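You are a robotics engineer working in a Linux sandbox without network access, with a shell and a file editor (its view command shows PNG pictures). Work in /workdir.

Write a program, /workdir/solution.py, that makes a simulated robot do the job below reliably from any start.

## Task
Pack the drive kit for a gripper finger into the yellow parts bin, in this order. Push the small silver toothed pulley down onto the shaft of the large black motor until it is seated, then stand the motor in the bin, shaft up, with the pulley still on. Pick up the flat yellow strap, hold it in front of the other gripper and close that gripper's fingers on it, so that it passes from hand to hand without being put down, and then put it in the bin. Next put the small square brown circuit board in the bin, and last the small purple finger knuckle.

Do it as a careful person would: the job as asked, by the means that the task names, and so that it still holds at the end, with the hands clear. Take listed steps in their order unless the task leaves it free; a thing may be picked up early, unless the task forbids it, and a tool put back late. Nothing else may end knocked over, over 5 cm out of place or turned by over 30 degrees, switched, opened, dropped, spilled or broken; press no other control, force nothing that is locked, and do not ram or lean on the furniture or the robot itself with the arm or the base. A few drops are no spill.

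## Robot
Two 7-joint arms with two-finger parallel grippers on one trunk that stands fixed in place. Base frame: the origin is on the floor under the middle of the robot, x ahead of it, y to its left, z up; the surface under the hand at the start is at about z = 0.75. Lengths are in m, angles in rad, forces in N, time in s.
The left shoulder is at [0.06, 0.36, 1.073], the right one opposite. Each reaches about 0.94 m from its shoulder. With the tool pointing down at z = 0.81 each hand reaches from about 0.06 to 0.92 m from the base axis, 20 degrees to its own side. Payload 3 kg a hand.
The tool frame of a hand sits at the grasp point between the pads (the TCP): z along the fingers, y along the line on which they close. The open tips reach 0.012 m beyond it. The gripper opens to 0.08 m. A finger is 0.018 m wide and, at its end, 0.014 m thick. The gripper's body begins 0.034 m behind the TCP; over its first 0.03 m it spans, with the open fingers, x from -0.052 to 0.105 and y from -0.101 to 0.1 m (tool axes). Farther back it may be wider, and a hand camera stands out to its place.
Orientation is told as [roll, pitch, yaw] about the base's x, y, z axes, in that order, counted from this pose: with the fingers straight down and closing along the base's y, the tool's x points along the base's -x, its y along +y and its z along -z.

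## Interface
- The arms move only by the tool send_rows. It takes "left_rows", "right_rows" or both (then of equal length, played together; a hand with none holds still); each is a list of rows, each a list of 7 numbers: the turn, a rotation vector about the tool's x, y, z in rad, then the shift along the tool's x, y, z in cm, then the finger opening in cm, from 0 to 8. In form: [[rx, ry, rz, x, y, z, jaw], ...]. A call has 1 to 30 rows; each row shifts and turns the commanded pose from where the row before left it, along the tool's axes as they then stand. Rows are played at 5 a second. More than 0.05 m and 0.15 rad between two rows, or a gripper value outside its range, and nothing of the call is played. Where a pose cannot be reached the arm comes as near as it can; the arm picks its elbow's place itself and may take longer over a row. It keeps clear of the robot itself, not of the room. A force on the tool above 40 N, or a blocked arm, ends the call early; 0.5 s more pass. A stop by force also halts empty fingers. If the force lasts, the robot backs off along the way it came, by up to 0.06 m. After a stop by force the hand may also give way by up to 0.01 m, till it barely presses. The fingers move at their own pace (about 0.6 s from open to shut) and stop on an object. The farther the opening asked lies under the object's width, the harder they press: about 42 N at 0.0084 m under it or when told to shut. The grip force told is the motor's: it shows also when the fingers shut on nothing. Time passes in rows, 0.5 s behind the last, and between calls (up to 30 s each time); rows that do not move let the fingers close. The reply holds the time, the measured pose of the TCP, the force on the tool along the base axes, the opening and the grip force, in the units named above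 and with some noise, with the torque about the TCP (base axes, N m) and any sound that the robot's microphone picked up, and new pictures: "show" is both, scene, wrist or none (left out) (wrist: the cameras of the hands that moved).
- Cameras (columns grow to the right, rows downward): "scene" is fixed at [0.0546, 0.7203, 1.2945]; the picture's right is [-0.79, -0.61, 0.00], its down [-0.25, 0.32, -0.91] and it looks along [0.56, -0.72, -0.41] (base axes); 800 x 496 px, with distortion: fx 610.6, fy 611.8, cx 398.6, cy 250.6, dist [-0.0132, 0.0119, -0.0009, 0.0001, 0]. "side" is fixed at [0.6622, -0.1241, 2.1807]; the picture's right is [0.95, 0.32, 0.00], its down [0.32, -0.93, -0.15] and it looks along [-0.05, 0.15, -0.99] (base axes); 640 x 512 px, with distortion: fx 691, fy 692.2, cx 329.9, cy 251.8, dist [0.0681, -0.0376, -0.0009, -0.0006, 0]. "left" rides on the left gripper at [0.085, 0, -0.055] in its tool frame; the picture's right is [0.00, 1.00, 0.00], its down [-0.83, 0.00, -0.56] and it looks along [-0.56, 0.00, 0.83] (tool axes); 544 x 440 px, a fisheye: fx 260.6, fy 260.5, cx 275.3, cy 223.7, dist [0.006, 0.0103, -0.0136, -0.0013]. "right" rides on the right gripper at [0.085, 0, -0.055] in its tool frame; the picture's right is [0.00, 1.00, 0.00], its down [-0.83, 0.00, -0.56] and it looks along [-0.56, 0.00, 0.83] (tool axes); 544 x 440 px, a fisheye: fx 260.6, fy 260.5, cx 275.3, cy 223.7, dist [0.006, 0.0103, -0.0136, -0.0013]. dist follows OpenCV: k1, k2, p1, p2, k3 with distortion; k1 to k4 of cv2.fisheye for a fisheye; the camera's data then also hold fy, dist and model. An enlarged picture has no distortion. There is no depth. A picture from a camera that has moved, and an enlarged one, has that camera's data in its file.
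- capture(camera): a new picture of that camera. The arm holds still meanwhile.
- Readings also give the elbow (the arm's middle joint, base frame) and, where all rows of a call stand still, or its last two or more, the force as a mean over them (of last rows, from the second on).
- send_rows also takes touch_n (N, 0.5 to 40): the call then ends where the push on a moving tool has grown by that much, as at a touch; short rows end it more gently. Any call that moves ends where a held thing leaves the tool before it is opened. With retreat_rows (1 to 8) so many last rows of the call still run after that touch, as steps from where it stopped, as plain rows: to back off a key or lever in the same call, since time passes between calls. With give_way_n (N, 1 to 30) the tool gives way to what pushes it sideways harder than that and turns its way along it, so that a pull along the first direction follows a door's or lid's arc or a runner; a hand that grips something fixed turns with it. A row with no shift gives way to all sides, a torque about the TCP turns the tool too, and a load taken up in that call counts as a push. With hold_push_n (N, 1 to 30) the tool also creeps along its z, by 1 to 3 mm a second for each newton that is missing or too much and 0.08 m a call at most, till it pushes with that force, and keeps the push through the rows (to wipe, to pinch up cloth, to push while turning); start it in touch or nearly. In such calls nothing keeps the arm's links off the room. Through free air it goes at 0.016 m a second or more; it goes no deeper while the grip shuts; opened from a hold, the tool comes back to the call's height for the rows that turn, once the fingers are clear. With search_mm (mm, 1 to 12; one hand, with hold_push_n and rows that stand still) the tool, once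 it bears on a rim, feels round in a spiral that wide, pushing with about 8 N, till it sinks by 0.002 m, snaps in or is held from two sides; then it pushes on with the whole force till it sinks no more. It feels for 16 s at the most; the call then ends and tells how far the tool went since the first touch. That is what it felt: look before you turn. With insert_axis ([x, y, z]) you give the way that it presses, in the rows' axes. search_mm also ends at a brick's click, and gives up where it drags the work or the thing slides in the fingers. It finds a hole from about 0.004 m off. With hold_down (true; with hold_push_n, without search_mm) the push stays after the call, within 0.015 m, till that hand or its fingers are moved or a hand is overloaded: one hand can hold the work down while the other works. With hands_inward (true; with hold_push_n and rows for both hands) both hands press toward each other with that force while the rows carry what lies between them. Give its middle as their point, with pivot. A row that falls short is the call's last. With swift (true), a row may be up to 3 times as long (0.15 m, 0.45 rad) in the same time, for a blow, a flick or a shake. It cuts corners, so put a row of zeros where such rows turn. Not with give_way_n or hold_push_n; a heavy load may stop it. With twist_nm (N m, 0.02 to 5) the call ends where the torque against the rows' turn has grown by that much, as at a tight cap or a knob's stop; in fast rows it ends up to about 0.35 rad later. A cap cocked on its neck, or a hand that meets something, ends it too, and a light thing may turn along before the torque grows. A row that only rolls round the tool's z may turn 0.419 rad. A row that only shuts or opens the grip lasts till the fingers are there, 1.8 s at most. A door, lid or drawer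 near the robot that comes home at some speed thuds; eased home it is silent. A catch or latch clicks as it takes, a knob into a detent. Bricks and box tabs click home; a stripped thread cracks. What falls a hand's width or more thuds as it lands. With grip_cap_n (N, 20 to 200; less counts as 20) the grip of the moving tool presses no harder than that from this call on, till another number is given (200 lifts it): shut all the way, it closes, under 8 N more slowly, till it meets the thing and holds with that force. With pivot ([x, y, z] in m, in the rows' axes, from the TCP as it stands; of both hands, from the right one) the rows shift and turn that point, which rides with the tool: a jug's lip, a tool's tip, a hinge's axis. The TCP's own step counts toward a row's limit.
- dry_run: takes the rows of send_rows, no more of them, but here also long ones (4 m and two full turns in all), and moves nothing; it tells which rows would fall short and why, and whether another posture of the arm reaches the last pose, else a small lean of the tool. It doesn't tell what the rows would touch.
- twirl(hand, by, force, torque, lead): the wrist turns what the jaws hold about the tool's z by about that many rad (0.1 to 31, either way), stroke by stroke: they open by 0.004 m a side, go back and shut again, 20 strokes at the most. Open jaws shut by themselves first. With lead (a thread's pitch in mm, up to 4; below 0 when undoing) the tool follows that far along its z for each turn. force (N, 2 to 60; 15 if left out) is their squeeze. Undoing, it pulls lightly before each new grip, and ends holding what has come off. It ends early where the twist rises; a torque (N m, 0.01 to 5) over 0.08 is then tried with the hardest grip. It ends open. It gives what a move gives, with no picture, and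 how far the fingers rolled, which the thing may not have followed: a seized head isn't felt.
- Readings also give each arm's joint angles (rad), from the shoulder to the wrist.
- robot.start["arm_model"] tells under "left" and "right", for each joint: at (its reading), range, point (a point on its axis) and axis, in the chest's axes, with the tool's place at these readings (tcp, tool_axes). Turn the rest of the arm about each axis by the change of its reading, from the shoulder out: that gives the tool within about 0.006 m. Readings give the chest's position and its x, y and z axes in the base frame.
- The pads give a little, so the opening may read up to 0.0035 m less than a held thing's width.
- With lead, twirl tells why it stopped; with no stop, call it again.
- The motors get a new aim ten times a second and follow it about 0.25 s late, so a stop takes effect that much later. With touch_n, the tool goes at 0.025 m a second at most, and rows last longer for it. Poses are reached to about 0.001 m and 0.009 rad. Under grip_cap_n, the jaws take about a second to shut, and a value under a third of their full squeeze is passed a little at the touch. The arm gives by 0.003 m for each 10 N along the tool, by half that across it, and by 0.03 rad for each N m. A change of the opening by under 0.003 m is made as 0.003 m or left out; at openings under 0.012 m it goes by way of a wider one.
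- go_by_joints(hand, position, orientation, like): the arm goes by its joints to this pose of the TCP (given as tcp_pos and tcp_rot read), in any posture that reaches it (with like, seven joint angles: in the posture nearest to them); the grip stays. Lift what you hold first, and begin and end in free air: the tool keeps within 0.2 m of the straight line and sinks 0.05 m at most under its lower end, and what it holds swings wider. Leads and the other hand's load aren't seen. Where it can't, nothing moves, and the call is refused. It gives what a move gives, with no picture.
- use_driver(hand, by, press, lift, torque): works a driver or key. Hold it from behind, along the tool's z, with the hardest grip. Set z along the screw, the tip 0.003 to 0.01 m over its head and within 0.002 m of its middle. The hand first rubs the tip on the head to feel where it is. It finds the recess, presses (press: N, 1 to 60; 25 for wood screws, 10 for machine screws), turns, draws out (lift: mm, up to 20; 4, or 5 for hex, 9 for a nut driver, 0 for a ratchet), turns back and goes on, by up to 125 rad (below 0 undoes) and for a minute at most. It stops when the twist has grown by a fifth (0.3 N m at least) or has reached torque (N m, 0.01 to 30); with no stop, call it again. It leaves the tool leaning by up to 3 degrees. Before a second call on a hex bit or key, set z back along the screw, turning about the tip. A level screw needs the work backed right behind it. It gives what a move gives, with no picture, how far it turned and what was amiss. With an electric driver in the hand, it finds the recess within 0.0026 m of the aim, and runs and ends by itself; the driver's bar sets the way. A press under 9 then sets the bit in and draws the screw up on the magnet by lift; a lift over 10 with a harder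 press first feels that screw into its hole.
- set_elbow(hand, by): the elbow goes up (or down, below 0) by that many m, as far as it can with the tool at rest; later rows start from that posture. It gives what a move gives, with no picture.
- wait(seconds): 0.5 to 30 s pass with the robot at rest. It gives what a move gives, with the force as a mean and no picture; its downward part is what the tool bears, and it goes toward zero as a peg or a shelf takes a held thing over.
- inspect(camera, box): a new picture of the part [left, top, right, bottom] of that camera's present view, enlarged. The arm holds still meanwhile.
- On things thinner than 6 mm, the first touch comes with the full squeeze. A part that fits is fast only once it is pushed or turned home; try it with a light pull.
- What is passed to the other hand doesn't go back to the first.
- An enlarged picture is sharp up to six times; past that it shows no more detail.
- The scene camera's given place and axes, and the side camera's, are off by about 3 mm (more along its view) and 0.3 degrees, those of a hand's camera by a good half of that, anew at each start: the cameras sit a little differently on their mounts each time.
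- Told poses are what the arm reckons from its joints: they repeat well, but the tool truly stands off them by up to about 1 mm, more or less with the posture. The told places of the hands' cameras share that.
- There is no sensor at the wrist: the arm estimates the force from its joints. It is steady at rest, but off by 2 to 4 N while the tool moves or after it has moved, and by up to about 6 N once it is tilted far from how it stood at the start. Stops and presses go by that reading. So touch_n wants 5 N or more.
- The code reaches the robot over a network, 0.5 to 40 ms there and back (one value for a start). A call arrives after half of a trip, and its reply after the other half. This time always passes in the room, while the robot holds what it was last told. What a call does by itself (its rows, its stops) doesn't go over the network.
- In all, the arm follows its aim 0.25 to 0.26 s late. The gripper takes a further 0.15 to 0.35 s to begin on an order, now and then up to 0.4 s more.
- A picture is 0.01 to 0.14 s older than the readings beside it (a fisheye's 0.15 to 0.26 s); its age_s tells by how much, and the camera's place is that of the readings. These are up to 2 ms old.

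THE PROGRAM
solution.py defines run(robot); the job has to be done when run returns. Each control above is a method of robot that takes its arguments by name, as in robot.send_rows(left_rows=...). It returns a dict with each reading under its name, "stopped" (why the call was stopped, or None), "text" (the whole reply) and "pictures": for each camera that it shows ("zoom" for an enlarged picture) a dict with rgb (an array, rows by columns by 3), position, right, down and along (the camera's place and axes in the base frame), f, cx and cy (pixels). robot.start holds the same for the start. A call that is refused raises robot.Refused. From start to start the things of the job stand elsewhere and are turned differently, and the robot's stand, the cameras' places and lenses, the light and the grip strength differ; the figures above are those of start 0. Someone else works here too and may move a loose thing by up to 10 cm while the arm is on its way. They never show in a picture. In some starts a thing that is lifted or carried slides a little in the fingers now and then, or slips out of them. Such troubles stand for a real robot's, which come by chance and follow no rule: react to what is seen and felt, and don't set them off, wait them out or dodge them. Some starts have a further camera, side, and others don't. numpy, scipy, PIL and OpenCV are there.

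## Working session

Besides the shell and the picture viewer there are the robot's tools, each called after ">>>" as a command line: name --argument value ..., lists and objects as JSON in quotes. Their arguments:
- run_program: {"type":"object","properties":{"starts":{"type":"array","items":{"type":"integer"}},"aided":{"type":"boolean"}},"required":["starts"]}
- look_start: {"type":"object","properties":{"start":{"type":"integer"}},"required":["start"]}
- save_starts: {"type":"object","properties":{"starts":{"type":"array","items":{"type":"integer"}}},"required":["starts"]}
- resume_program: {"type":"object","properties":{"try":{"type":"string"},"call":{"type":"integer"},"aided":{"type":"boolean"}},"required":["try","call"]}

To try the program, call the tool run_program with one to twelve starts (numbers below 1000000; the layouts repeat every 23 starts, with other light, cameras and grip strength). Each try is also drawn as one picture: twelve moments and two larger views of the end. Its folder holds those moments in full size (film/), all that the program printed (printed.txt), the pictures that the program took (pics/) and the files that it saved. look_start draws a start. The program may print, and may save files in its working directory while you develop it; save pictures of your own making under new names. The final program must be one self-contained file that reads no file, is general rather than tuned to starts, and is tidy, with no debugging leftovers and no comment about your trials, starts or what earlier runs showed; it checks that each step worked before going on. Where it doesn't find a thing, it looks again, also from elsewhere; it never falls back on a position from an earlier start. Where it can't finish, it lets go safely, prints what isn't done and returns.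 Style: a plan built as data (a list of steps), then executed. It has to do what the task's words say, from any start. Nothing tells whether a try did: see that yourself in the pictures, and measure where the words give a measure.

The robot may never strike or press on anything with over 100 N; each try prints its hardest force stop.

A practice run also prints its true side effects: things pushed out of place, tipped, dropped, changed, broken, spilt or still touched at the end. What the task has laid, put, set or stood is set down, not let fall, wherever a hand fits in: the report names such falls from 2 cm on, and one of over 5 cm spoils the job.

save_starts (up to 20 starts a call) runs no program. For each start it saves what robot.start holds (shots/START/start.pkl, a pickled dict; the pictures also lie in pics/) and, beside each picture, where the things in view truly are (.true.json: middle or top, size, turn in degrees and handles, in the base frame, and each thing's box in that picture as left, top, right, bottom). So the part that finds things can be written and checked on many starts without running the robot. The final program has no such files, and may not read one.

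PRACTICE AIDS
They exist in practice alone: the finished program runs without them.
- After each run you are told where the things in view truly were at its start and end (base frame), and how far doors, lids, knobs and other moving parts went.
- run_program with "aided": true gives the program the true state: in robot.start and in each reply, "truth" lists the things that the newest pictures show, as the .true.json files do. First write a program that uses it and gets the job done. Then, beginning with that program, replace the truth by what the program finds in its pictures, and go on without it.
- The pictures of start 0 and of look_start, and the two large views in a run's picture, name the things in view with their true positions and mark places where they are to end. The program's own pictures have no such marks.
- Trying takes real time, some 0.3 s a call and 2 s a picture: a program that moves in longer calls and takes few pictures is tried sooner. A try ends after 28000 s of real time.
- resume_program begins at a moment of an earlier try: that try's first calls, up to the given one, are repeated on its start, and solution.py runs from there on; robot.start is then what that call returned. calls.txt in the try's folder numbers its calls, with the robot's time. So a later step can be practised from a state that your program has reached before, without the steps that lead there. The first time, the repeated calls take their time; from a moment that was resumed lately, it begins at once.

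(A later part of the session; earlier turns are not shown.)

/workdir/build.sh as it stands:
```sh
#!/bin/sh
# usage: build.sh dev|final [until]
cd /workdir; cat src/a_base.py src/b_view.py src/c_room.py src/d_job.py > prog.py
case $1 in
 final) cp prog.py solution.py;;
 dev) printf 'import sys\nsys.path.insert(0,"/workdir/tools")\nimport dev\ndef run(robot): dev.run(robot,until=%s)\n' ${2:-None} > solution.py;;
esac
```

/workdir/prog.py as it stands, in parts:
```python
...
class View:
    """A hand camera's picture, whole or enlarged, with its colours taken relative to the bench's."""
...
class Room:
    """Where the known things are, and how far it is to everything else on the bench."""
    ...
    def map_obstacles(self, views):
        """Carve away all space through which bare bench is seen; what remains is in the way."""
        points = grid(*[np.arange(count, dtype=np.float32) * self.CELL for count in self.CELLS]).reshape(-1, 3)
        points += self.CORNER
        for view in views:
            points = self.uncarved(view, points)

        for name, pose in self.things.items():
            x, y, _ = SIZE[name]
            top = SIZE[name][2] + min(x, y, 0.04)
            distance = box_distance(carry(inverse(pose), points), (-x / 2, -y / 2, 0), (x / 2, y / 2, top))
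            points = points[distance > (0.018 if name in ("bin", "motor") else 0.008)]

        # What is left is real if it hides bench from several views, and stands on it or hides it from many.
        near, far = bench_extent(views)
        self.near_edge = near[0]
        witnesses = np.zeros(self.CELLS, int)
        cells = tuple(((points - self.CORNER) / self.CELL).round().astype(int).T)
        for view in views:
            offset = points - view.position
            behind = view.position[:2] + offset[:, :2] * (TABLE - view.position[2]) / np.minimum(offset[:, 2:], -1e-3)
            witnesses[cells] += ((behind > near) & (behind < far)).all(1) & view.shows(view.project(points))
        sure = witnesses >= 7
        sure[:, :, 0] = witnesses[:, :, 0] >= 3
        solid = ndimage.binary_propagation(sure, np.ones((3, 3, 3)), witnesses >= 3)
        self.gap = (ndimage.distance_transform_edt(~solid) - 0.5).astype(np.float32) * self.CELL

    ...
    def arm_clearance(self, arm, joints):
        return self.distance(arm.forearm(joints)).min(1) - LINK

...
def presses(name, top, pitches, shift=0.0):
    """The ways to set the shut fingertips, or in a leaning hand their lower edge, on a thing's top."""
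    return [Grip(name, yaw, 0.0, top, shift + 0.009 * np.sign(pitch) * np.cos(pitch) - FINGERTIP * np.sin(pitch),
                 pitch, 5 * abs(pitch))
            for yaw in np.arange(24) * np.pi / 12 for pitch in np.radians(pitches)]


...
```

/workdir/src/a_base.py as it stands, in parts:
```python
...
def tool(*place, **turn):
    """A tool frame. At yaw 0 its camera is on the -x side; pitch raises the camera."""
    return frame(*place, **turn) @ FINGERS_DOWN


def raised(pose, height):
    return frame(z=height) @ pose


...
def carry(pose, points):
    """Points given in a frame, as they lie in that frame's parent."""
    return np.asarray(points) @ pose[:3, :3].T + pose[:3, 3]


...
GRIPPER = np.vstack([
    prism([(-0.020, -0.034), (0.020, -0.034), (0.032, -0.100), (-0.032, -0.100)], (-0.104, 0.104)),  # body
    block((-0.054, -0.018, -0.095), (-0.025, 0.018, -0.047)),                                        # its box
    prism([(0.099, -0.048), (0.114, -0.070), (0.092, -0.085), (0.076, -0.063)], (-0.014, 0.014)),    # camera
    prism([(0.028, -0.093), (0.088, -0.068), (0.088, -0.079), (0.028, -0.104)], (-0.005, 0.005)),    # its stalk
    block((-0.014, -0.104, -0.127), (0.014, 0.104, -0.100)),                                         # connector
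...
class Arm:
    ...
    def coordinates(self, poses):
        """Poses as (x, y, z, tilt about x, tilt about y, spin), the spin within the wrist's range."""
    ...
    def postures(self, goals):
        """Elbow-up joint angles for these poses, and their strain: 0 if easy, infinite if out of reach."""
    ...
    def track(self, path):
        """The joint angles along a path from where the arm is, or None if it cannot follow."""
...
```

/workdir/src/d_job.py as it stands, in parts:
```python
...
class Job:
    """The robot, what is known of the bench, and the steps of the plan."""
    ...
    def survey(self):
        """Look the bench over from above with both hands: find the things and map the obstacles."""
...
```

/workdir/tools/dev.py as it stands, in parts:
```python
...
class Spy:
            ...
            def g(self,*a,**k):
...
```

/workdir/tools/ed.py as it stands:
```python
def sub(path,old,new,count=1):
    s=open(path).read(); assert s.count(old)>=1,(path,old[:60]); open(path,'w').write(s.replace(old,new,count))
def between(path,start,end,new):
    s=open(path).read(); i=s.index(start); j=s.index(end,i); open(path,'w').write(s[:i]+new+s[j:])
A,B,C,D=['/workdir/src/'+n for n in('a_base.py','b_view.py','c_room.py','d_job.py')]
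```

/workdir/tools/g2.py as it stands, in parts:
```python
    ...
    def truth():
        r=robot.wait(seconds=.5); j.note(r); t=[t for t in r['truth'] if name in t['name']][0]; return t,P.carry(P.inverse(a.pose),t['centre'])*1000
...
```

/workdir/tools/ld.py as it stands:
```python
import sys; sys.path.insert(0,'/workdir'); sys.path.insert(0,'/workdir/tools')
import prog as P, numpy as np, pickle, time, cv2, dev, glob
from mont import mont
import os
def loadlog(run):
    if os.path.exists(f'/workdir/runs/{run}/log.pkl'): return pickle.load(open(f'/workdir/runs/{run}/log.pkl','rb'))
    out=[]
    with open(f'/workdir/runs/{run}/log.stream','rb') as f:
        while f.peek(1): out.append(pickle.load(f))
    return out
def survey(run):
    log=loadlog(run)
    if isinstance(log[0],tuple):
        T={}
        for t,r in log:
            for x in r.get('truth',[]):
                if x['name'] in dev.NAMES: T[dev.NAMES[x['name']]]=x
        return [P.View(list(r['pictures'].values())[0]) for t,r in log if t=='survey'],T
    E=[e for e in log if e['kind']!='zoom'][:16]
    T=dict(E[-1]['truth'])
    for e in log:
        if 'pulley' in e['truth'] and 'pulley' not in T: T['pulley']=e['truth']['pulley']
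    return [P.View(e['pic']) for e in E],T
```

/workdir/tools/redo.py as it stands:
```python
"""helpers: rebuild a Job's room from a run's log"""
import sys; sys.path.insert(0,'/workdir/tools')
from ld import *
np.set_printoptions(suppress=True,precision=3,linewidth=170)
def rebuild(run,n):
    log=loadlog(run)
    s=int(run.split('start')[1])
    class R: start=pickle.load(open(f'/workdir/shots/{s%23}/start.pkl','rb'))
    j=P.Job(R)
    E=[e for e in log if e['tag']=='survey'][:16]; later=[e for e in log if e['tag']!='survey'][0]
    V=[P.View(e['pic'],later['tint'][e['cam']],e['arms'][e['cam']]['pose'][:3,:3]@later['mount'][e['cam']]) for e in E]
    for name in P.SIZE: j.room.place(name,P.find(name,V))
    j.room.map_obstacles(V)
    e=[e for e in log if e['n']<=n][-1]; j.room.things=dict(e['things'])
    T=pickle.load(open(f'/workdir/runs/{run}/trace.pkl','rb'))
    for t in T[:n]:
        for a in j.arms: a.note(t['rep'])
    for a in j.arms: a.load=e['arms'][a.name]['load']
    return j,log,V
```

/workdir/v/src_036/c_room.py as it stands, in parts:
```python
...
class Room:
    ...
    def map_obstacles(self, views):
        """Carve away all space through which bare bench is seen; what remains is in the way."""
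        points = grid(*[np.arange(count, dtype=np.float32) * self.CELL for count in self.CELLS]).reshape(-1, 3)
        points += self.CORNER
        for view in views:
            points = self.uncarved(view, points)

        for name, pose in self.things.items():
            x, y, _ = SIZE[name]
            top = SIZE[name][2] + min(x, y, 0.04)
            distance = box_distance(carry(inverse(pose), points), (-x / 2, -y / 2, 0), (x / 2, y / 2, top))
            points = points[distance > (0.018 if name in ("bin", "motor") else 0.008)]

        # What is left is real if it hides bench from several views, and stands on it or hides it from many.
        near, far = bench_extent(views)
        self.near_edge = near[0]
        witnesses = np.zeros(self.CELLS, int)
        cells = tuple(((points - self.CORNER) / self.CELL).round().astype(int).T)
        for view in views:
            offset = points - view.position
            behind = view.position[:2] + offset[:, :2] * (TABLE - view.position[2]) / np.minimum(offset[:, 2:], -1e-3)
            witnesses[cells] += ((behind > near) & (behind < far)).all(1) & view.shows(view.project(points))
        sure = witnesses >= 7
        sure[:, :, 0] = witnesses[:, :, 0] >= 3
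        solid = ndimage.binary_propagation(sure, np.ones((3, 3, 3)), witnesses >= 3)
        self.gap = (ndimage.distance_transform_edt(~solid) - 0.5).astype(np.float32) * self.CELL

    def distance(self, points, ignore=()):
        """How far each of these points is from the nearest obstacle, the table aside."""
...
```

View /workdir/v/ghost.png

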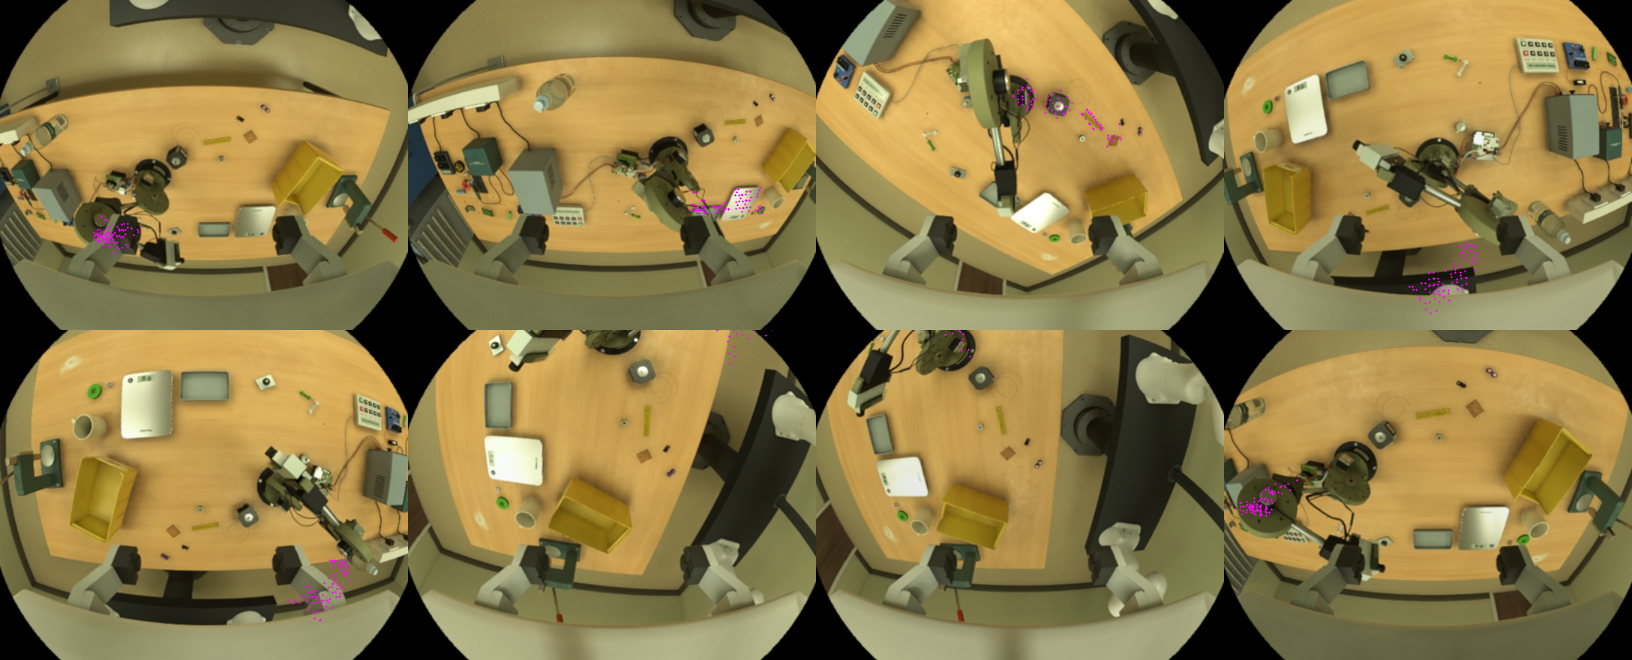

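```bash
cd /workdir; cat > /tmp/e.py <<'E'
import sys; sys.path.insert(0,'/workdir/tools')
from ed import *
between(A,"SURVEY = [","ELSEWHERE =",'''SURVEY = [(0.36, 0.20, 1.28, 0, 0), (0.45, 0.60, 1.28, 0, 0), (0.64, 0.42, 1.28, 45, 0),
          (0.63, 0.32, 1.28, 90, 20), (0.78, 0.40, 1.28, 170, 20), (0.76, 0.17, 1.28, 180, 20),
          (0.66, 0.18, 1.26, 100, 0), (0.50, 0.20, 1.30, 90, 0), (0.56, 0.17, 1.22, 0, 0)]
''')
E
python /tmp/e.py
cat >> tools/pre.py <<'E'
def again(P,job,spy):
    job.surveys=2; job.survey()
E
echo '{"watch":[],"drop_from":100000,"drop":{},"pre":{"499":[1,"again"],"497":[1,"again"],"490":[1,"again"],"486":[1,"again"]}}' > v/dev.json
./build.sh dev 2; cat > /tmp/t6.py <<'E'
import sys; sys.path.insert(0,'/workdir/tools')
from redo import *
from scipy import spatial
class R: start=pickle.load(open('/workdir/shots/16/start.pkl','rb'))
for off in (0,P.ELSEWHERE):
    j=P.Job(R)
    for x,y,z,*t in np.add(P.SURVEY,off):
        yaw,pitch=np.radians(t); out=[]; pts=[]
        for a in j.arms:
            path=a.path([a.coordinates(P.tool(x,a.side*y,z,-a.side*yaw,pitch))]); q=a.track(path); a.pose=path[-1]; a.joints=q[-1]
            out.append(round(np.minimum(q-a.range[:,0],a.range[:,1]-q).min(),2)); pts.append(np.vstack([P.carry(p,P.GRIPPER[::4]) for p in path]))
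        print(x,y,t,'slack',out,'min |y|',round(min(abs(p[:,1]).min() for p in pts),3),'low',round(min(p[:,2].min() for p in pts),3))
E
python /tmp/t6.py
```

```text
0.36 0.2 [np.float64(0.0), np.float64(0.0)] slack [np.float64(0.9), np.float64(0.65)] min |y| 0.082 low 1.169
0.45 0.6 [np.float64(0.0), np.float64(0.0)] slack [np.float64(0.87), np.float64(0.87)] min |y| 0.129 low 1.314
0.64 0.42 [np.float64(45.0), np.float64(0.0)] slack [np.float64(1.22), np.float64(1.21)] min |y| 0.325 low 1.314
0.63 0.32 [np.float64(90.0), np.float64(20.0)] slack [np.float64(1.3), np.float64(1.3)] min |y| 0.192 low 1.302
0.78 0.4 [np.float64(170.0), np.float64(20.0)] slack [np.float64(0.59), np.float64(0.62)] min |y| 0.198 low 1.305
0.76 0.17 [np.float64(180.0), np.float64(20.0)] slack [np.float64(0.62), np.float64(0.64)] min |y| 0.066 low 1.305
0.66 0.18 [np.float64(100.0), np.float64(0.0)] slack [np.float64(0.86), np.float64(0.89)] min |y| 0.063 low 1.289
0.5 0.2 [np.float64(90.0), np.float64(0.0)] slack [np.float64(1.27), np.float64(1.27)] min |y| 0.128 low 1.302
0.56 0.17 [np.float64(0.0), np.float64(0.0)] slack [np.float64(1.25), np.float64(1.25)] min |y| 0.065 low 1.254
0.32999999999999996 0.25 [np.float64(-20.0), np.float64(0.0)] slack [np.float64(0.81), np.float64(0.64)] min |y| 0.086 low 1.169
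0.42000000000000004 0.65 [np.float64(-20.0), np.float64(0.0)] slack [np.float64(0.81), np.float64(0.81)] min |y| 0.175 low 1.314
0.61 0.47 [np.float64(25.0), np.float64(0.0)] slack [np.float64(1.22), np.float64(1.22)] min |y| 0.363 low 1.314
0.6 0.37 [np.float64(70.0), np.float64(20.0)] slack [np.float64(1.35), np.float64(1.35)] min |y| 0.238 low 1.302
0.75 0.45 [np.float64(150.0), np.float64(20.0)] slack [np.float64(0.89), np.float64(0.92)] min |y| 0.246 low 1.305
0.73 0.22000000000000003 [np.float64(160.0), np.float64(20.0)] slack [np.float64(0.92), np.float64(0.95)] min |y| 0.102 low 1.305
0.63 0.22999999999999998 [np.float64(80.0), np.float64(0.0)] slack [np.float64(1.19), np.float64(1.2)] min |y| 0.104 low 1.289
0.47 0.25 [np.float64(70.0), np.float64(0.0)] slack [np.float64(1.16), np.float64(1.16)] min |y| 0.173 low 1.302
0.53 0.22000000000000003 [np.float64(-20.0), np.float64(0.0)] slack [np.float64(1.1), np.float64(1.1)] min |y| 0.112 low 1.254
```

>>> run_program --starts '[499,497,490,486]' --aided true

```text
start 499: the program ran to its end; ended at 141 s after 97 calls; force stops 0; side effects: none; picture: runs/038_start499/film.png
truly, at the start (base frame, m): large stepper motor shaft middle [0.614, -0.302, 0.809], turned to -0.0 degrees (shut 0.0, open 360.0); large stepper motor middle [0.618, -0.3, 0.775], turned 33.0 degrees; spares bin top [0.683, 0.166, 0.754], turned 67.0 degrees; yellow motor strap middle [0.565, -0.166, 0.752], turned 100.0 degrees; parts bin middle [0.683, 0.166, 0.812], turned 67.0 degrees; brown prototype board middle [0.547, -0.055, 0.752], turned -51.0 degrees; small purple finger knuckle middle [0.445, -0.017, 0.756], turned -125.0 degrees; boom forearm middle [0.667, -0.458, 1.056], turned to 0.0 degrees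 (shut 0.0, open 25.0); boom signal wire middle [0.685, -0.383, 0.98]; boom servo wire middle [0.697, -0.388, 0.966]; camera head middle [0.793, -0.314, 1.034], turned to 0.0 degrees (shut 0.0, open 40.0); boom video cable middle [0.731, -0.394, 0.98]; camera head lead middle [0.776, -0.362, 1.01]; boom upper link middle [0.662, -0.489, 0.987], turned to -0.0 degrees (shut 0.0, open 20.0); lens focus ring middle [0.822, -0.277, 1.041], turned to 0.0 degrees (shut 0.0, open 120.0); boom turntable middle [0.707, -0.399, 0.852], turned to -0.0 degrees (shut 0.0, open 20.0)
truly, at the end (base frame, m): large stepper motor shaft middle [0.614, -0.302, 0.809], turned to -0.0 degrees (shut 0.0, open 360.0); large stepper motor middle [0.618, -0.3, 0.775], turned 33.0 degrees; spares bin top [0.683, 0.166, 0.754], turned 67.0 degrees; yellow motor strap middle [0.565, -0.166, 0.752], turned 100.0 degrees; parts bin middle [0.683, 0.166, 0.812], turned 67.0 degrees; brown prototype board middle [0.547, -0.055, 0.752], turned -51.0 degrees; small purple finger knuckle middle [0.445, -0.017, 0.756], turned -125.0 degrees; boom forearm middle [0.667, -0.458, 1.056], turned to 0.0 degrees (shut 0.0, open 25.0); bottle cap middle [0.46, -0.75, 0.966], turned 90.0 degrees; boom upper link middle [0.662, -0.489, 0.987], turned to -0.0 degrees (shut 0.0, open 20.0); boom signal wire middle [0.685, -0.383, 0.98]; boom servo wire middle [0.697, -0.388, 0.966]; boom video cable middle [0.731, -0.394, 0.98]; water bottle middle [0.46, -0.75, 0.854], turned 90.0 degrees; press lever middle [0.766, 0.48, 1.031], turned to -0.0 degrees (shut 0.0, open 125.0)
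truly, parts that move: large stepper motor shaft turns from 0 (shut) to 360 (open) degrees: -0 at the start, -0 to -0 on the way, -0 at the end; boom forearm turns from 0 (shut) to 25 (open) degrees: 0 at the start, 0 to 0 on the way, 0 at the end; camera head turns from 0 (shut) to 40 (open) degrees: 0 at the start, 0 to 0 on the way, 0 at the end; boom upper link turns from 0 (shut) to 20 (open) degrees: -0 at the start, -0 to -0 on the way, -0 at the end; lens focus ring turns from 0 (shut) to 120 (open) degrees: 0 at the start, 0 to 0 on the way, 0 at the end; boom turntable turns from 0 (shut) to 20 (open) degrees: -0 at the start, -0 to -0 on the way, -0 at the end; press lever turns from 0 (shut) to 125 (open) degrees: -0 at the start, -0 to -0 on the way, -0 at the end
#97 sim 140s real 195s cpu 35s 340MB

start 497: the program ran to its end; ended at 139 s after 97 calls; force stops 0; side effects: none; picture: runs/038_start497/film.png
truly, at the start (base frame, m): large stepper motor shaft middle [0.646, -0.359, 0.809], turned to -0.0 degrees (shut 0.0, open 360.0); large stepper motor middle [0.643, -0.356, 0.775], turned 136.0 degrees; spares bin top [0.756, 0.159, 0.754], turned -92.0 degrees; yellow motor strap middle [0.613, -0.225, 0.752], turned -88.0 degrees; parts bin middle [0.756, 0.159, 0.812], turned -92.0 degrees; brown prototype board middle [0.464, -0.111, 0.752], turned 116.0 degrees; small purple finger knuckle middle [0.652, 0.015, 0.756], turned 113.0 degrees; boom forearm middle [0.717, -0.458, 1.056], turned to 0.0 degrees (shut 0.0, open 25.0); boom signal wire middle [0.735, -0.383, 0.98]; boom upper link middle [0.712, -0.489, 0.987], turned to -0.0 degrees (shut 0.0, open 20.0); boom servo wire middle [0.747, -0.388, 0.966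]; press lever middle [0.816, 0.48, 1.031], turned to -0.0 degrees (shut 0.0, open 125.0); boom video cable middle [0.781, -0.394, 0.98]; black cable clip middle [0.585, -0.054, 0.755], turned 63.0 degrees; camera head lead middle [0.826, -0.362, 1.01]
truly, at the end (base frame, m): large stepper motor shaft middle [0.646, -0.359, 0.809], turned to -0.0 degrees (shut 0.0, open 360.0); large stepper motor middle [0.643, -0.356, 0.775], turned 136.0 degrees; spares bin top [0.756, 0.159, 0.754], turned -92.0 degrees; yellow motor strap middle [0.613, -0.225, 0.752], turned -88.0 degrees; parts bin middle [0.756, 0.159, 0.812], turned -92.0 degrees; brown prototype board middle [0.464, -0.111, 0.752], turned 116.0 degrees; small purple finger knuckle middle [0.652, 0.015, 0.756], turned 113.0 degrees; bottle cap middle [0.51, -0.75, 0.966], turned 90.0 degrees; boom forearm middle [0.717, -0.458, 1.056], turned to 0.0 degrees (shut 0.0, open 25.0); boom upper link middle [0.712, -0.489, 0.987], turned to -0.0 degrees (shut 0.0, open 20.0); boom signal wire middle [0.735, -0.383, 0.98]; water bottle middle [0.51, -0.75, 0.854], turned 90.0 degrees; boom servo wire middle [0.747, -0.388, 0.966]
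truly, parts that move: large stepper motor shaft turns from 0 (shut) to 360 (open) degrees: -0 at the start, -0 to -0 on the way, -0 at the end; boom forearm turns from 0 (shut) to 25 (open) degrees: 0 at the start, 0 to 0 on the way, 0 at the end; boom upper link turns from 0 (shut) to 20 (open) degrees: -0 at the start, -0 to -0 on the way, -0 at the end; press lever turns from 0 (shut) to 125 (open) degrees: -0 at the start, -0 to -0 on the way, -0 at the end; camera head turns from 0 (shut) to 40 (open) degrees: 0 at the start, 0 to 0 on the way, 0 at the end; lens focus ring turns from 0 (shut) to 120 (open) degrees: 0 at the start, 0 to 0 on the way, 0 at the end
#97 sim 139s real 195s cpu 34s 338MB

start 490: the program ran to its end; ended at 137 s after 96 calls; force stops 0; side effects: none; picture: runs/038_start490/film.png
truly, at the start (base frame, m): large stepper motor shaft middle [0.599, -0.124, 0.809], turned to -0.0 degrees (shut 0.0, open 360.0); large stepper motor middle [0.598, -0.119, 0.775], turned 106.0 degrees; spares bin top [0.649, 0.22, 0.754], turned -84.0 degrees; yellow motor strap middle [0.48, -0.141, 0.752], turned 145.0 degrees; parts bin middle [0.649, 0.22, 0.812], turned -84.0 degrees; brown prototype board middle [0.615, 0.011, 0.752], turned -131.0 degrees; small purple finger knuckle middle [0.576, 0.379, 0.756], turned 80.0 degrees; boom forearm middle [0.667, -0.358, 1.056], turned to 0.0 degrees (shut 0.0, open 25.0); boom signal wire middle [0.685, -0.283, 0.98]; boom servo wire middle [0.697, -0.288, 0.966]; boom video cable middle [0.731, -0.294, 0.98]; camera head lead middle [0.776, -0.262, 1.01]; camera head middle [0.793, -0.213, 1.034], turned to 0.0 degrees (shut 0.0, open 40.0); boom upper link middle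 [0.662, -0.389, 0.987], turned to -0.0 degrees (shut 0.0, open 20.0); lens focus ring middle [0.822, -0.177, 1.041], turned to 0.0 degrees (shut 0.0, open 120.0); boom turntable middle [0.707, -0.299, 0.852], turned to -0.0 degrees (shut 0.0, open 20.0)
truly, at the end (base frame, m): large stepper motor shaft middle [0.599, -0.124, 0.809], turned to -0.0 degrees (shut 0.0, open 360.0); large stepper motor middle [0.598, -0.119, 0.775], turned 106.0 degrees; spares bin top [0.649, 0.22, 0.754], turned -84.0 degrees; yellow motor strap middle [0.48, -0.141, 0.752], turned 145.0 degrees; parts bin middle [0.649, 0.22, 0.812], turned -84.0 degrees; brown prototype board middle [0.615, 0.011, 0.752], turned -131.0 degrees; small purple finger knuckle middle [0.576, 0.379, 0.756], turned 80.0 degrees; bottle cap middle [0.46, -0.65, 0.966], turned 90.0 degrees; boom forearm middle [0.667, -0.358, 1.056], turned to 0.0 degrees (shut 0.0, open 25.0); boom upper link middle [0.662, -0.389, 0.987], turned to -0.0 degrees (shut 0.0, open 20.0); water bottle middle [0.46, -0.65, 0.854], turned 90.0 degrees; boom signal wire middle [0.685, -0.283, 0.98]; boom servo wire middle [0.697, -0.288, 0.966]; boom video cable middle [0.731, -0.294, 0.98]; press lever middle [0.766, 0.58, 1.031], turned to -0.0 degrees (shut 0.0, open 125.0)
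truly, parts that move: large stepper motor shaft turns from 0 (shut) to 360 (open) degrees: -0 at the start, -0 to -0 on the way, -0 at the end; boom forearm turns from 0 (shut) to 25 (open) degrees: 0 at the start, 0 to 0 on the way, 0 at the end; camera head turns from 0 (shut) to 40 (open) degrees: 0 at the start, 0 to 0 on the way, 0 at the end; boom upper link turns from 0 (shut) to 20 (open) degrees: -0 at the start, -0 to -0 on the way, -0 at the end; lens focus ring turns from 0 (shut) to 120 (open) degrees: 0 at the start, 0 to 0 on the way, 0 at the end; boom turntable turns from 0 (shut) to 20 (open) degrees: -0 at the start, -0 to -0 on the way, -0 at the end; press lever turns from 0 (shut) to 125 (open) degrees: -0 at the start, -0 to -0 on the way, -0 at the end
#96 sim 137s real 193s cpu 34s 330MB

start 486: the program ran to its end; ended at 138 s after 97 calls; force stops 0; side effects: none; picture: runs/038_start486/film.png
truly, at the start (base frame, m): large stepper motor shaft middle [0.703, -0.312, 0.809], turned to 0.0 degrees (shut 0.0, open 360.0); large stepper motor middle [0.702, -0.307, 0.775], turned 105.0 degrees; spares bin top [0.735, 0.159, 0.754], turned -9.0 degrees; yellow motor strap middle [0.666, -0.214, 0.752], turned 143.0 degrees; parts bin middle [0.735, 0.159, 0.812], turned -9.0 degrees; brown prototype board middle [0.683, -0.037, 0.752], turned -1.0 degrees; small purple finger knuckle middle [0.562, -0.01, 0.756], turned 139.0 degrees; press lever middle [0.816, 0.48, 1.031], turned to -0.0 degrees (shut 0.0, open 125.0); boom forearm middle [0.717, -0.458, 1.056], turned to 0.0 degrees (shut 0.0, open 25.0); boom signal wire middle [0.735, -0.383, 0.98]; boom servo wire middle [0.747, -0.388, 0.966]; boom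 upper link middle [0.712, -0.489, 0.987], turned to -0.0 degrees (shut 0.0, open 20.0); press ram middle [0.89, 0.44, 0.903], slid to 0.0 (shut 0.0, open 0.034); boom video cable middle [0.781, -0.394, 0.98]; camera head lead middle [0.826, -0.362, 1.01]; camera head middle [0.843, -0.313, 1.034], turned to 0.0 degrees (shut 0.0, open 40.0)
truly, at the end (base frame, m): large stepper motor shaft middle [0.703, -0.312, 0.809], turned to 0.0 degrees (shut 0.0, open 360.0); large stepper motor middle [0.702, -0.307, 0.775], turned 105.0 degrees; spares bin top [0.735, 0.159, 0.754], turned -9.0 degrees; yellow motor strap middle [0.666, -0.214, 0.752], turned 143.0 degrees; parts bin middle [0.735, 0.159, 0.812], turned -9.0 degrees; brown prototype board middle [0.683, -0.037, 0.752], turned -1.0 degrees; small purple finger knuckle middle [0.562, -0.01, 0.756], turned 139.0 degrees; bottle cap middle [0.51, -0.75, 0.966], turned 90.0 degrees; boom forearm middle [0.717, -0.458, 1.056], turned to 0.0 degrees (shut 0.0, open 25.0); boom upper link middle [0.712, -0.489, 0.987], turned to -0.0 degrees (shut 0.0, open 20.0); boom signal wire middle [0.735, -0.383, 0.98]; water bottle middle [0.51, -0.75, 0.854], turned 90.0 degrees; boom servo wire middle [0.747, -0.388, 0.966]
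truly, parts that move: large stepper motor shaft turns from 0 (shut) to 360 (open) degrees: 0 at the start, 0 to 0 on the way, 0 at the end; press lever turns from 0 (shut) to 125 (open) degrees: -0 at the start, -0 to -0 on the way, -0 at the end; boom forearm turns from 0 (shut) to 25 (open) degrees: 0 at the start, 0 to 0 on the way, 0 at the end; boom upper link turns from 0 (shut) to 20 (open) degrees: -0 at the start, -0 to -0 on the way, -0 at the end; press ram slides from 0 (shut) to 34 (open) mm: 0 at the start, 0 to 0 on the way, 0 at the end; camera head turns from 0 (shut) to 40 (open) degrees: 0 at the start, 0 to 0 on the way, 0 at the end; lens focus ring turns from 0 (shut) to 120 (open) degrees: 0 at the start, 0 to 0 on the way, 0 at the end; boom turntable turns from 0 (shut) to 20 (open) degrees: -0 at the start, -0 to -0 on the way, -0 at the end
#97 sim 138s real 191s cpu 33s 333MB
```

```bash
cd /workdir; grep -h survey runs/038_start*/full.txt | grep -v done | cut -c1-160; cat > /tmp/t7.py <<'E'
import sys; sys.path.insert(0,'/workdir/tools')
from redo import *
from multiprocessing import Pool
def one(s):
    log=loadlog(f'038_start{s}'); E=[e for e in log if e['tag']=='survey']; last=E[-1]
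    class R: start=pickle.load(open(f'/workdir/shots/{s%23}/start.pkl','rb'))
    row=[]; txt=[]
    for k in (0,1):
        for keep in (False,True):
            F=[e for i,e in enumerate(E[18*k:18*k+18]) if keep or i//2!=3]
            V=[P.View(e['pic'],last['tint'][e['cam']] if k else None,e['arms'][e['cam']]['pose'][:3,:3]@last['mount'][e['cam']]) for e in F]
            j=P.Job(R); j.room.things=dict(last['things']); j.room.map_obstacles(V); m=j.room.things['motor']
            q,_=j.arms[1].postures([P.raised(m@g.pose,.1) for g in P.presses('motor',.068,(0,))])
            txt.append(f"{'else' if k else 'std'}{len(V)} cells {(j.room.gap<0).sum()} link {j.room.arm_clearance(j.arms[1],q).max()*1000:.0f} edge {j.room.near_edge:.2f}")
            H=((j.room.gap<0)*np.arange(1,59)).max(2)*4
            row.append(cv2.resize(cv2.applyColorMap(H.astype(np.uint8),cv2.COLORMAP_TURBO),None,fx=2,fy=2,interpolation=0))
    return s,txt,np.hstack(row)
with Pool(4) as p: out=p.map(one,(499,497,490,486))
for s,t,_ in out: print(s,*t,sep=' | ')
cv2.imwrite('v/maps038.png',np.vstack([o[2] for o in out]))
E
OMP_NUM_THREADS=1 python /tmp/t7.py
```

```text
[47s #46]    survey bin[1.8 1.7 0] motor[0.5 -0.2 -3] ? strap[0.6 0.1 -0] board[1.5 1.5 1] knuckle[2.6 -0.7 -4]
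[116s #95]    survey bin[1.8 0.8 0] motor[0.5 -0.6 -1] ? strap[0.8 0.0 -0] board[1.5 1.0 0] knuckle[1.4 -0.2 -16]
[46s #46]    survey bin[1.4 1.7 -0] motor[-0.1 1.2 -2] ? strap[0.3 1.5 0] board[1.1 1.3 1] knuckle[1.4 1.3 1]
[114s #94]    survey bin[1.4 1.0 -0] motor[-0.6 2.0 -1] ? strap[0.3 1.7 0] board[0.7 1.7 0] knuckle[1.3 0.7 0]
[46s #46]    survey bin[2.5 1.0 0] motor[0.3 2.4 1] ? strap[-0.0 1.5 -1] board[1.1 1.4 -0] knuckle[1.3 -1.1 -11]
[117s #95]    survey bin[1.9 -0.2 0] motor[-0.6 1.5 -1] ? strap[-0.3 1.0 -0] board[0.8 1.2 -0] knuckle[0.5 -1.5 -13]
[46s #46]    survey bin[1.0 2.7 -0] motor[-0.2 0.8 -1] ? strap[-0.7 0.5 1] board[0.3 0.8 1] knuckle[-0.4 1.3 2]
[118s #95]    survey bin[0.3 2.9 0] motor[-0.5 0.4 1] ? strap[-0.9 0.4 0] board[0.4 0.9 1] knuckle[-0.4 0.9 3]
499 | std16 cells 27169 link -29 edge 0.39 | std18 cells 27035 link 72 edge 0.39 | else16 cells 27959 link -35 edge 0.39 | else18 cells 27282 link 63 edge 0.39
497 | std16 cells 23203 link 64 edge 0.44 | std18 cells 23285 link 55 edge 0.44 | else16 cells 24524 link -53 edge 0.44 | else18 cells 24476 link 28 edge 0.44
490 | std16 cells 33354 link 144 edge 0.39 | std18 cells 34071 link 144 edge 0.39 | else16 cells 34522 link 139 edge 0.39 | else18 cells 34621 link 139 edge 0.39
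486 | std16 cells 24392 link 47 edge 0.44 | std18 cells 24518 link 22 edge 0.44 | else16 cells 25692 link -25 edge 0.44 | else18 cells 25491 link 23 edge 0.44
```

View /workdir/v/maps038.png

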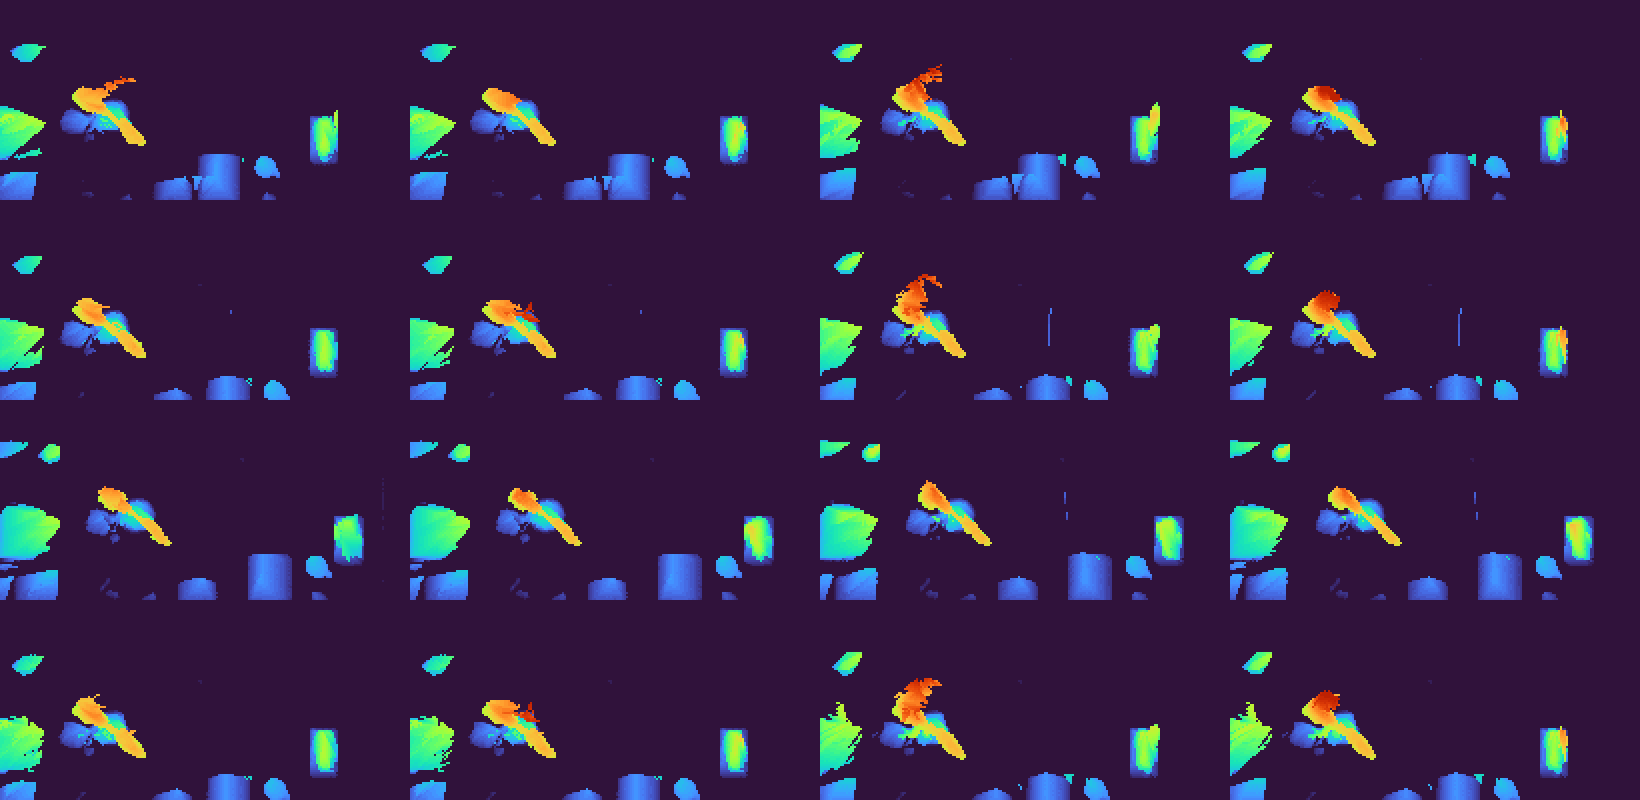

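```bash
cd /workdir; cat > /tmp/t8.py <<'E'
import sys; sys.path.insert(0,'/workdir/tools')
from redo import *
from multiprocessing import Pool
import inspect, textwrap
src=textwrap.dedent(inspect.getsource(P.Room.map_obstacles))
def variant(n):
    ns=dict(P.__dict__); exec(src.replace('np.ones((3, 3, 3)), witnesses >= 3)',f'np.ones((3, 3, 3)), witnesses >= {n})'),ns); return ns['map_obstacles']
def one(s):
    log=loadlog(f'038_start{s}'); E=[e for e in log if e['tag']=='survey']; last=E[-1]
    class R: start=pickle.load(open(f'/workdir/shots/{s%23}/start.pkl','rb'))
    row=[]; txt=[]
    for k in (0,1):
        V=[P.View(e['pic'],last['tint'][e['cam']] if k else None,e['arms'][e['cam']]['pose'][:3,:3]@last['mount'][e['cam']]) for e in E[18*k:18*k+18]]
        G={}
        for key,W,n in (('16/3',V[:6]+V[8:],3),('18/3',V,3),('18/4',V,4)):
            j=P.Job(R); j.room.things=dict(last['things']); variant(n)(j.room,W); m=j.room.things['motor']; G[key]=j.room.gap
            q,_=j.arms[1].postures([P.raised(m@g.pose,.1) for g in P.presses('motor',.068,(0,))])
            txt.append(f"{'else' if k else 'std'}{key} {j.room.arm_clearance(j.arms[1],q).max()*1000:.0f}")
        lost=(G['16/3']<0)&(G['18/3']<0)&(G['18/4']>.008)
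        for M in (G['18/4']<0,lost):
            H=(M*np.arange(1,59)).max(2)*4
            row.append(cv2.resize(cv2.applyColorMap(H.astype(np.uint8),cv2.COLORMAP_TURBO),None,fx=2,fy=2,interpolation=0))
    return s,txt,np.hstack(row)
with Pool(4) as p: out=p.map(one,(499,497,490,486))
for s,t,_ in out: print(s,*t,sep=' | ')
cv2.imwrite('v/maps038b.png',np.vstack([o[2] for o in out]))
E
OMP_NUM_THREADS=1 python /tmp/t8.py
```

```text
499 | std16/3 -29 | std18/3 72 | std18/4 84 | else16/3 -35 | else18/3 63 | else18/4 63
497 | std16/3 64 | std18/3 55 | std18/4 64 | else16/3 -53 | else18/3 28 | else18/4 28
490 | std16/3 144 | std18/3 144 | std18/4 144 | else16/3 139 | else18/3 139 | else18/4 139
486 | std16/3 47 | std18/3 22 | std18/4 47 | else16/3 -25 | else18/3 23 | else18/4 23
```

View /workdir/v/maps038b.png

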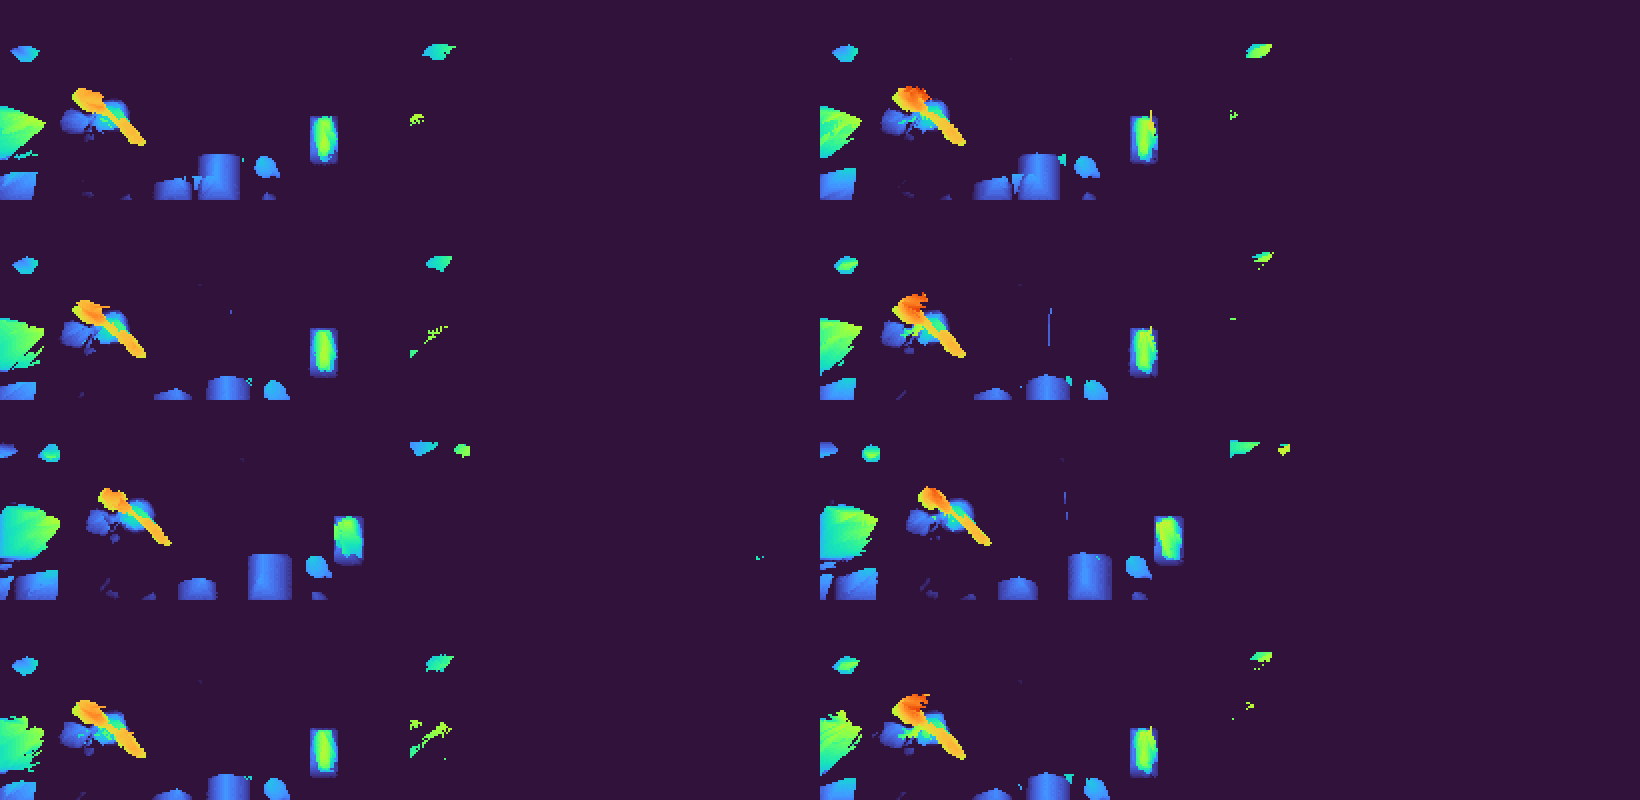

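```bash
cd /workdir; cat > /tmp/e.py <<'E'
import sys; sys.path.insert(0,'/workdir/tools')
from ed import *
sub(C,'''        solid = ndimage.binary_propagation(sure, np.ones((3, 3, 3)), witnesses >= 3)
''','''        several = np.where(np.arange(self.CELLS[2]) * self.CELL < 0.3, 3, 4)  # by height: high cells hide more bench
        solid = ndimage.binary_propagation(sure, np.ones((3, 3, 3)), witnesses >= several)
''')
E
python /tmp/e.py; sed -i 's/  # by height: high cells hide more bench/  # more where views are hardest to clear/' src/c_room.py
python - <<'E'
import sys; sys.path.insert(0,'/workdir/tools')
from ed import *
sub(C,"  # more where views are hardest to clear","  # one more high over the bench")
E
./build.sh final; diff v/good_036.py solution.py; awk 'length>120' solution.py
cat > /tmp/t9.py <<'E'
import sys; sys.path.insert(0,'/workdir/tools')
from redo import *
from multiprocessing import Pool
def one(s):
    log=loadlog(f'038_start{s}'); E=[e for e in log if e['tag']=='survey']; last=E[-1]
    class R: start=pickle.load(open(f'/workdir/shots/{s%23}/start.pkl','rb'))
    txt=[]
    from summ import truth
    T=truth(s%23); off=np.array(T['camera head']['centre'])-(.793,-.314,1.034)
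    real=np.array([(.667,-.458,1.056),(.793,-.314,1.034),(.662,-.489,.987),(.822,-.277,1.041),(.707,-.399,.852),(.46,-.75,.854),(.46,-.75,.95),(.667,-.458,1.09)])+off
    for k in (0,1):
        V=[P.View(e['pic'],last['tint'][e['cam']] if k else None,e['arms'][e['cam']]['pose'][:3,:3]@last['mount'][e['cam']]) for e in E[18*k:18*k+18]]
        j=P.Job(R); j.room.things=dict(last['things']); j.room.map_obstacles(V); m=j.room.things['motor']
        q,_=j.arms[1].postures([P.raised(m@g.pose,.1) for g in P.presses('motor',.068,(0,))])
        txt.append(f"link {j.room.arm_clearance(j.arms[1],q).max()*1000:.0f} real {(j.room.distance(real)*1000).round().astype(int)}")
    return s,txt
with Pool(4) as p:
    for s,t in p.map(one,(499,497,490,486)): print(s,*t,sep=' | ')
E
OMP_NUM_THREADS=1 python /tmp/t9.py; cp solution.py v/cand_039.py
```

```text
76,78c76,79
< SURVEY = [(0.36, 0.20, 1.28, 0, 0), (0.45, 0.60, 1.28, 0, 0), (0.64, 0.42, 1.28, 45, 0), (0.78, 0.40, 1.28, 170, 20),
<           (0.76, 0.17, 1.28, 180, 20), (0.66, 0.18, 1.26, 100, 0), (0.50, 0.20, 1.30, 90, 0), (0.56, 0.17, 1.22, 0, 0)]
< ELSEWHERE = (-0.03, 0.05, 0, -20, 0)  # added to them in every second survey
---
> SURVEY = [(0.36, 0.20, 1.28, 0, 0), (0.45, 0.60, 1.28, 0, 0), (0.64, 0.42, 1.28, 45, 0),
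>           (0.63, 0.32, 1.28, 90, 20), (0.78, 0.40, 1.28, 170, 20), (0.76, 0.17, 1.28, 180, 20),
>           (0.66, 0.18, 1.26, 100, 0), (0.50, 0.20, 1.30, 90, 0), (0.56, 0.17, 1.22, 0, 0)]
> ELSEWHERE = (-0.03, 0.05, 0, -20, 0)  # added to them in every third survey
739c740,741
<         solid = ndimage.binary_propagation(sure, np.ones((3, 3, 3)), witnesses >= 3)
---
>         several = np.where(np.arange(self.CELLS[2]) * self.CELL < 0.3, 3, 4)  # one more high over the bench
>         solid = ndimage.binary_propagation(sure, np.ones((3, 3, 3)), witnesses >= several)
1226c1228
<         for x, y, z, *turn in np.add(SURVEY, self.surveys % 2 * np.array(ELSEWHERE)):
---
>         for x, y, z, *turn in np.add(SURVEY, ELSEWHERE if self.surveys % 3 == 2 else 0):
1466c1468,1471
<         """Press on the pulley with the shut fingertips, harder and harder, until it is heard to snap home."""
---
>         """Press on the pulley with the shut fingertips, harder and harder, until it is heard to snap home.
> 
>         Where no hand can get over the pulley, the motor is first moved into the open.
>         """
1469c1474,1478
<         arm, press = self.reach_for(presses("motor", SEAT + SIZE["pulley"][2], (0, 12, -12)), self.arms)
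---
>         self.locate("motor")
>         ways = presses("motor", SEAT + SIZE["pulley"][2], (0, 12, -12))
>         if not best_grasp(self.room, self.arms, self.room.things["motor"], ways, None)[1]:
>             self.set_down(self.take("motor", self.arms), free_spots(self.room, "motor"))
>         arm, press = self.reach_for(ways, self.arms)
499 | link 84 real [-4 -4 -4  0 -4 -4 30 -4] | link 63 real [-4 -4  3  0 -4 -4 -4 -4]
497 | link 64 real [-4 -4 -4 -3 -4 -4 30 -4] | link 28 real [-4 -4 -3  1 -4 -4 -4 -4]
490 | link 144 real [-4 -4 -4 -3 -4 -4 -4 -4] | link 139 real [-4 -4 -1 -3 -4 -4 -4 -4]
486 | link 47 real [-4 -4 -4 -4 -4 -4 10 -4] | link 23 real [-4 -4 -3 -4 -4 -4 -4 -4]
```

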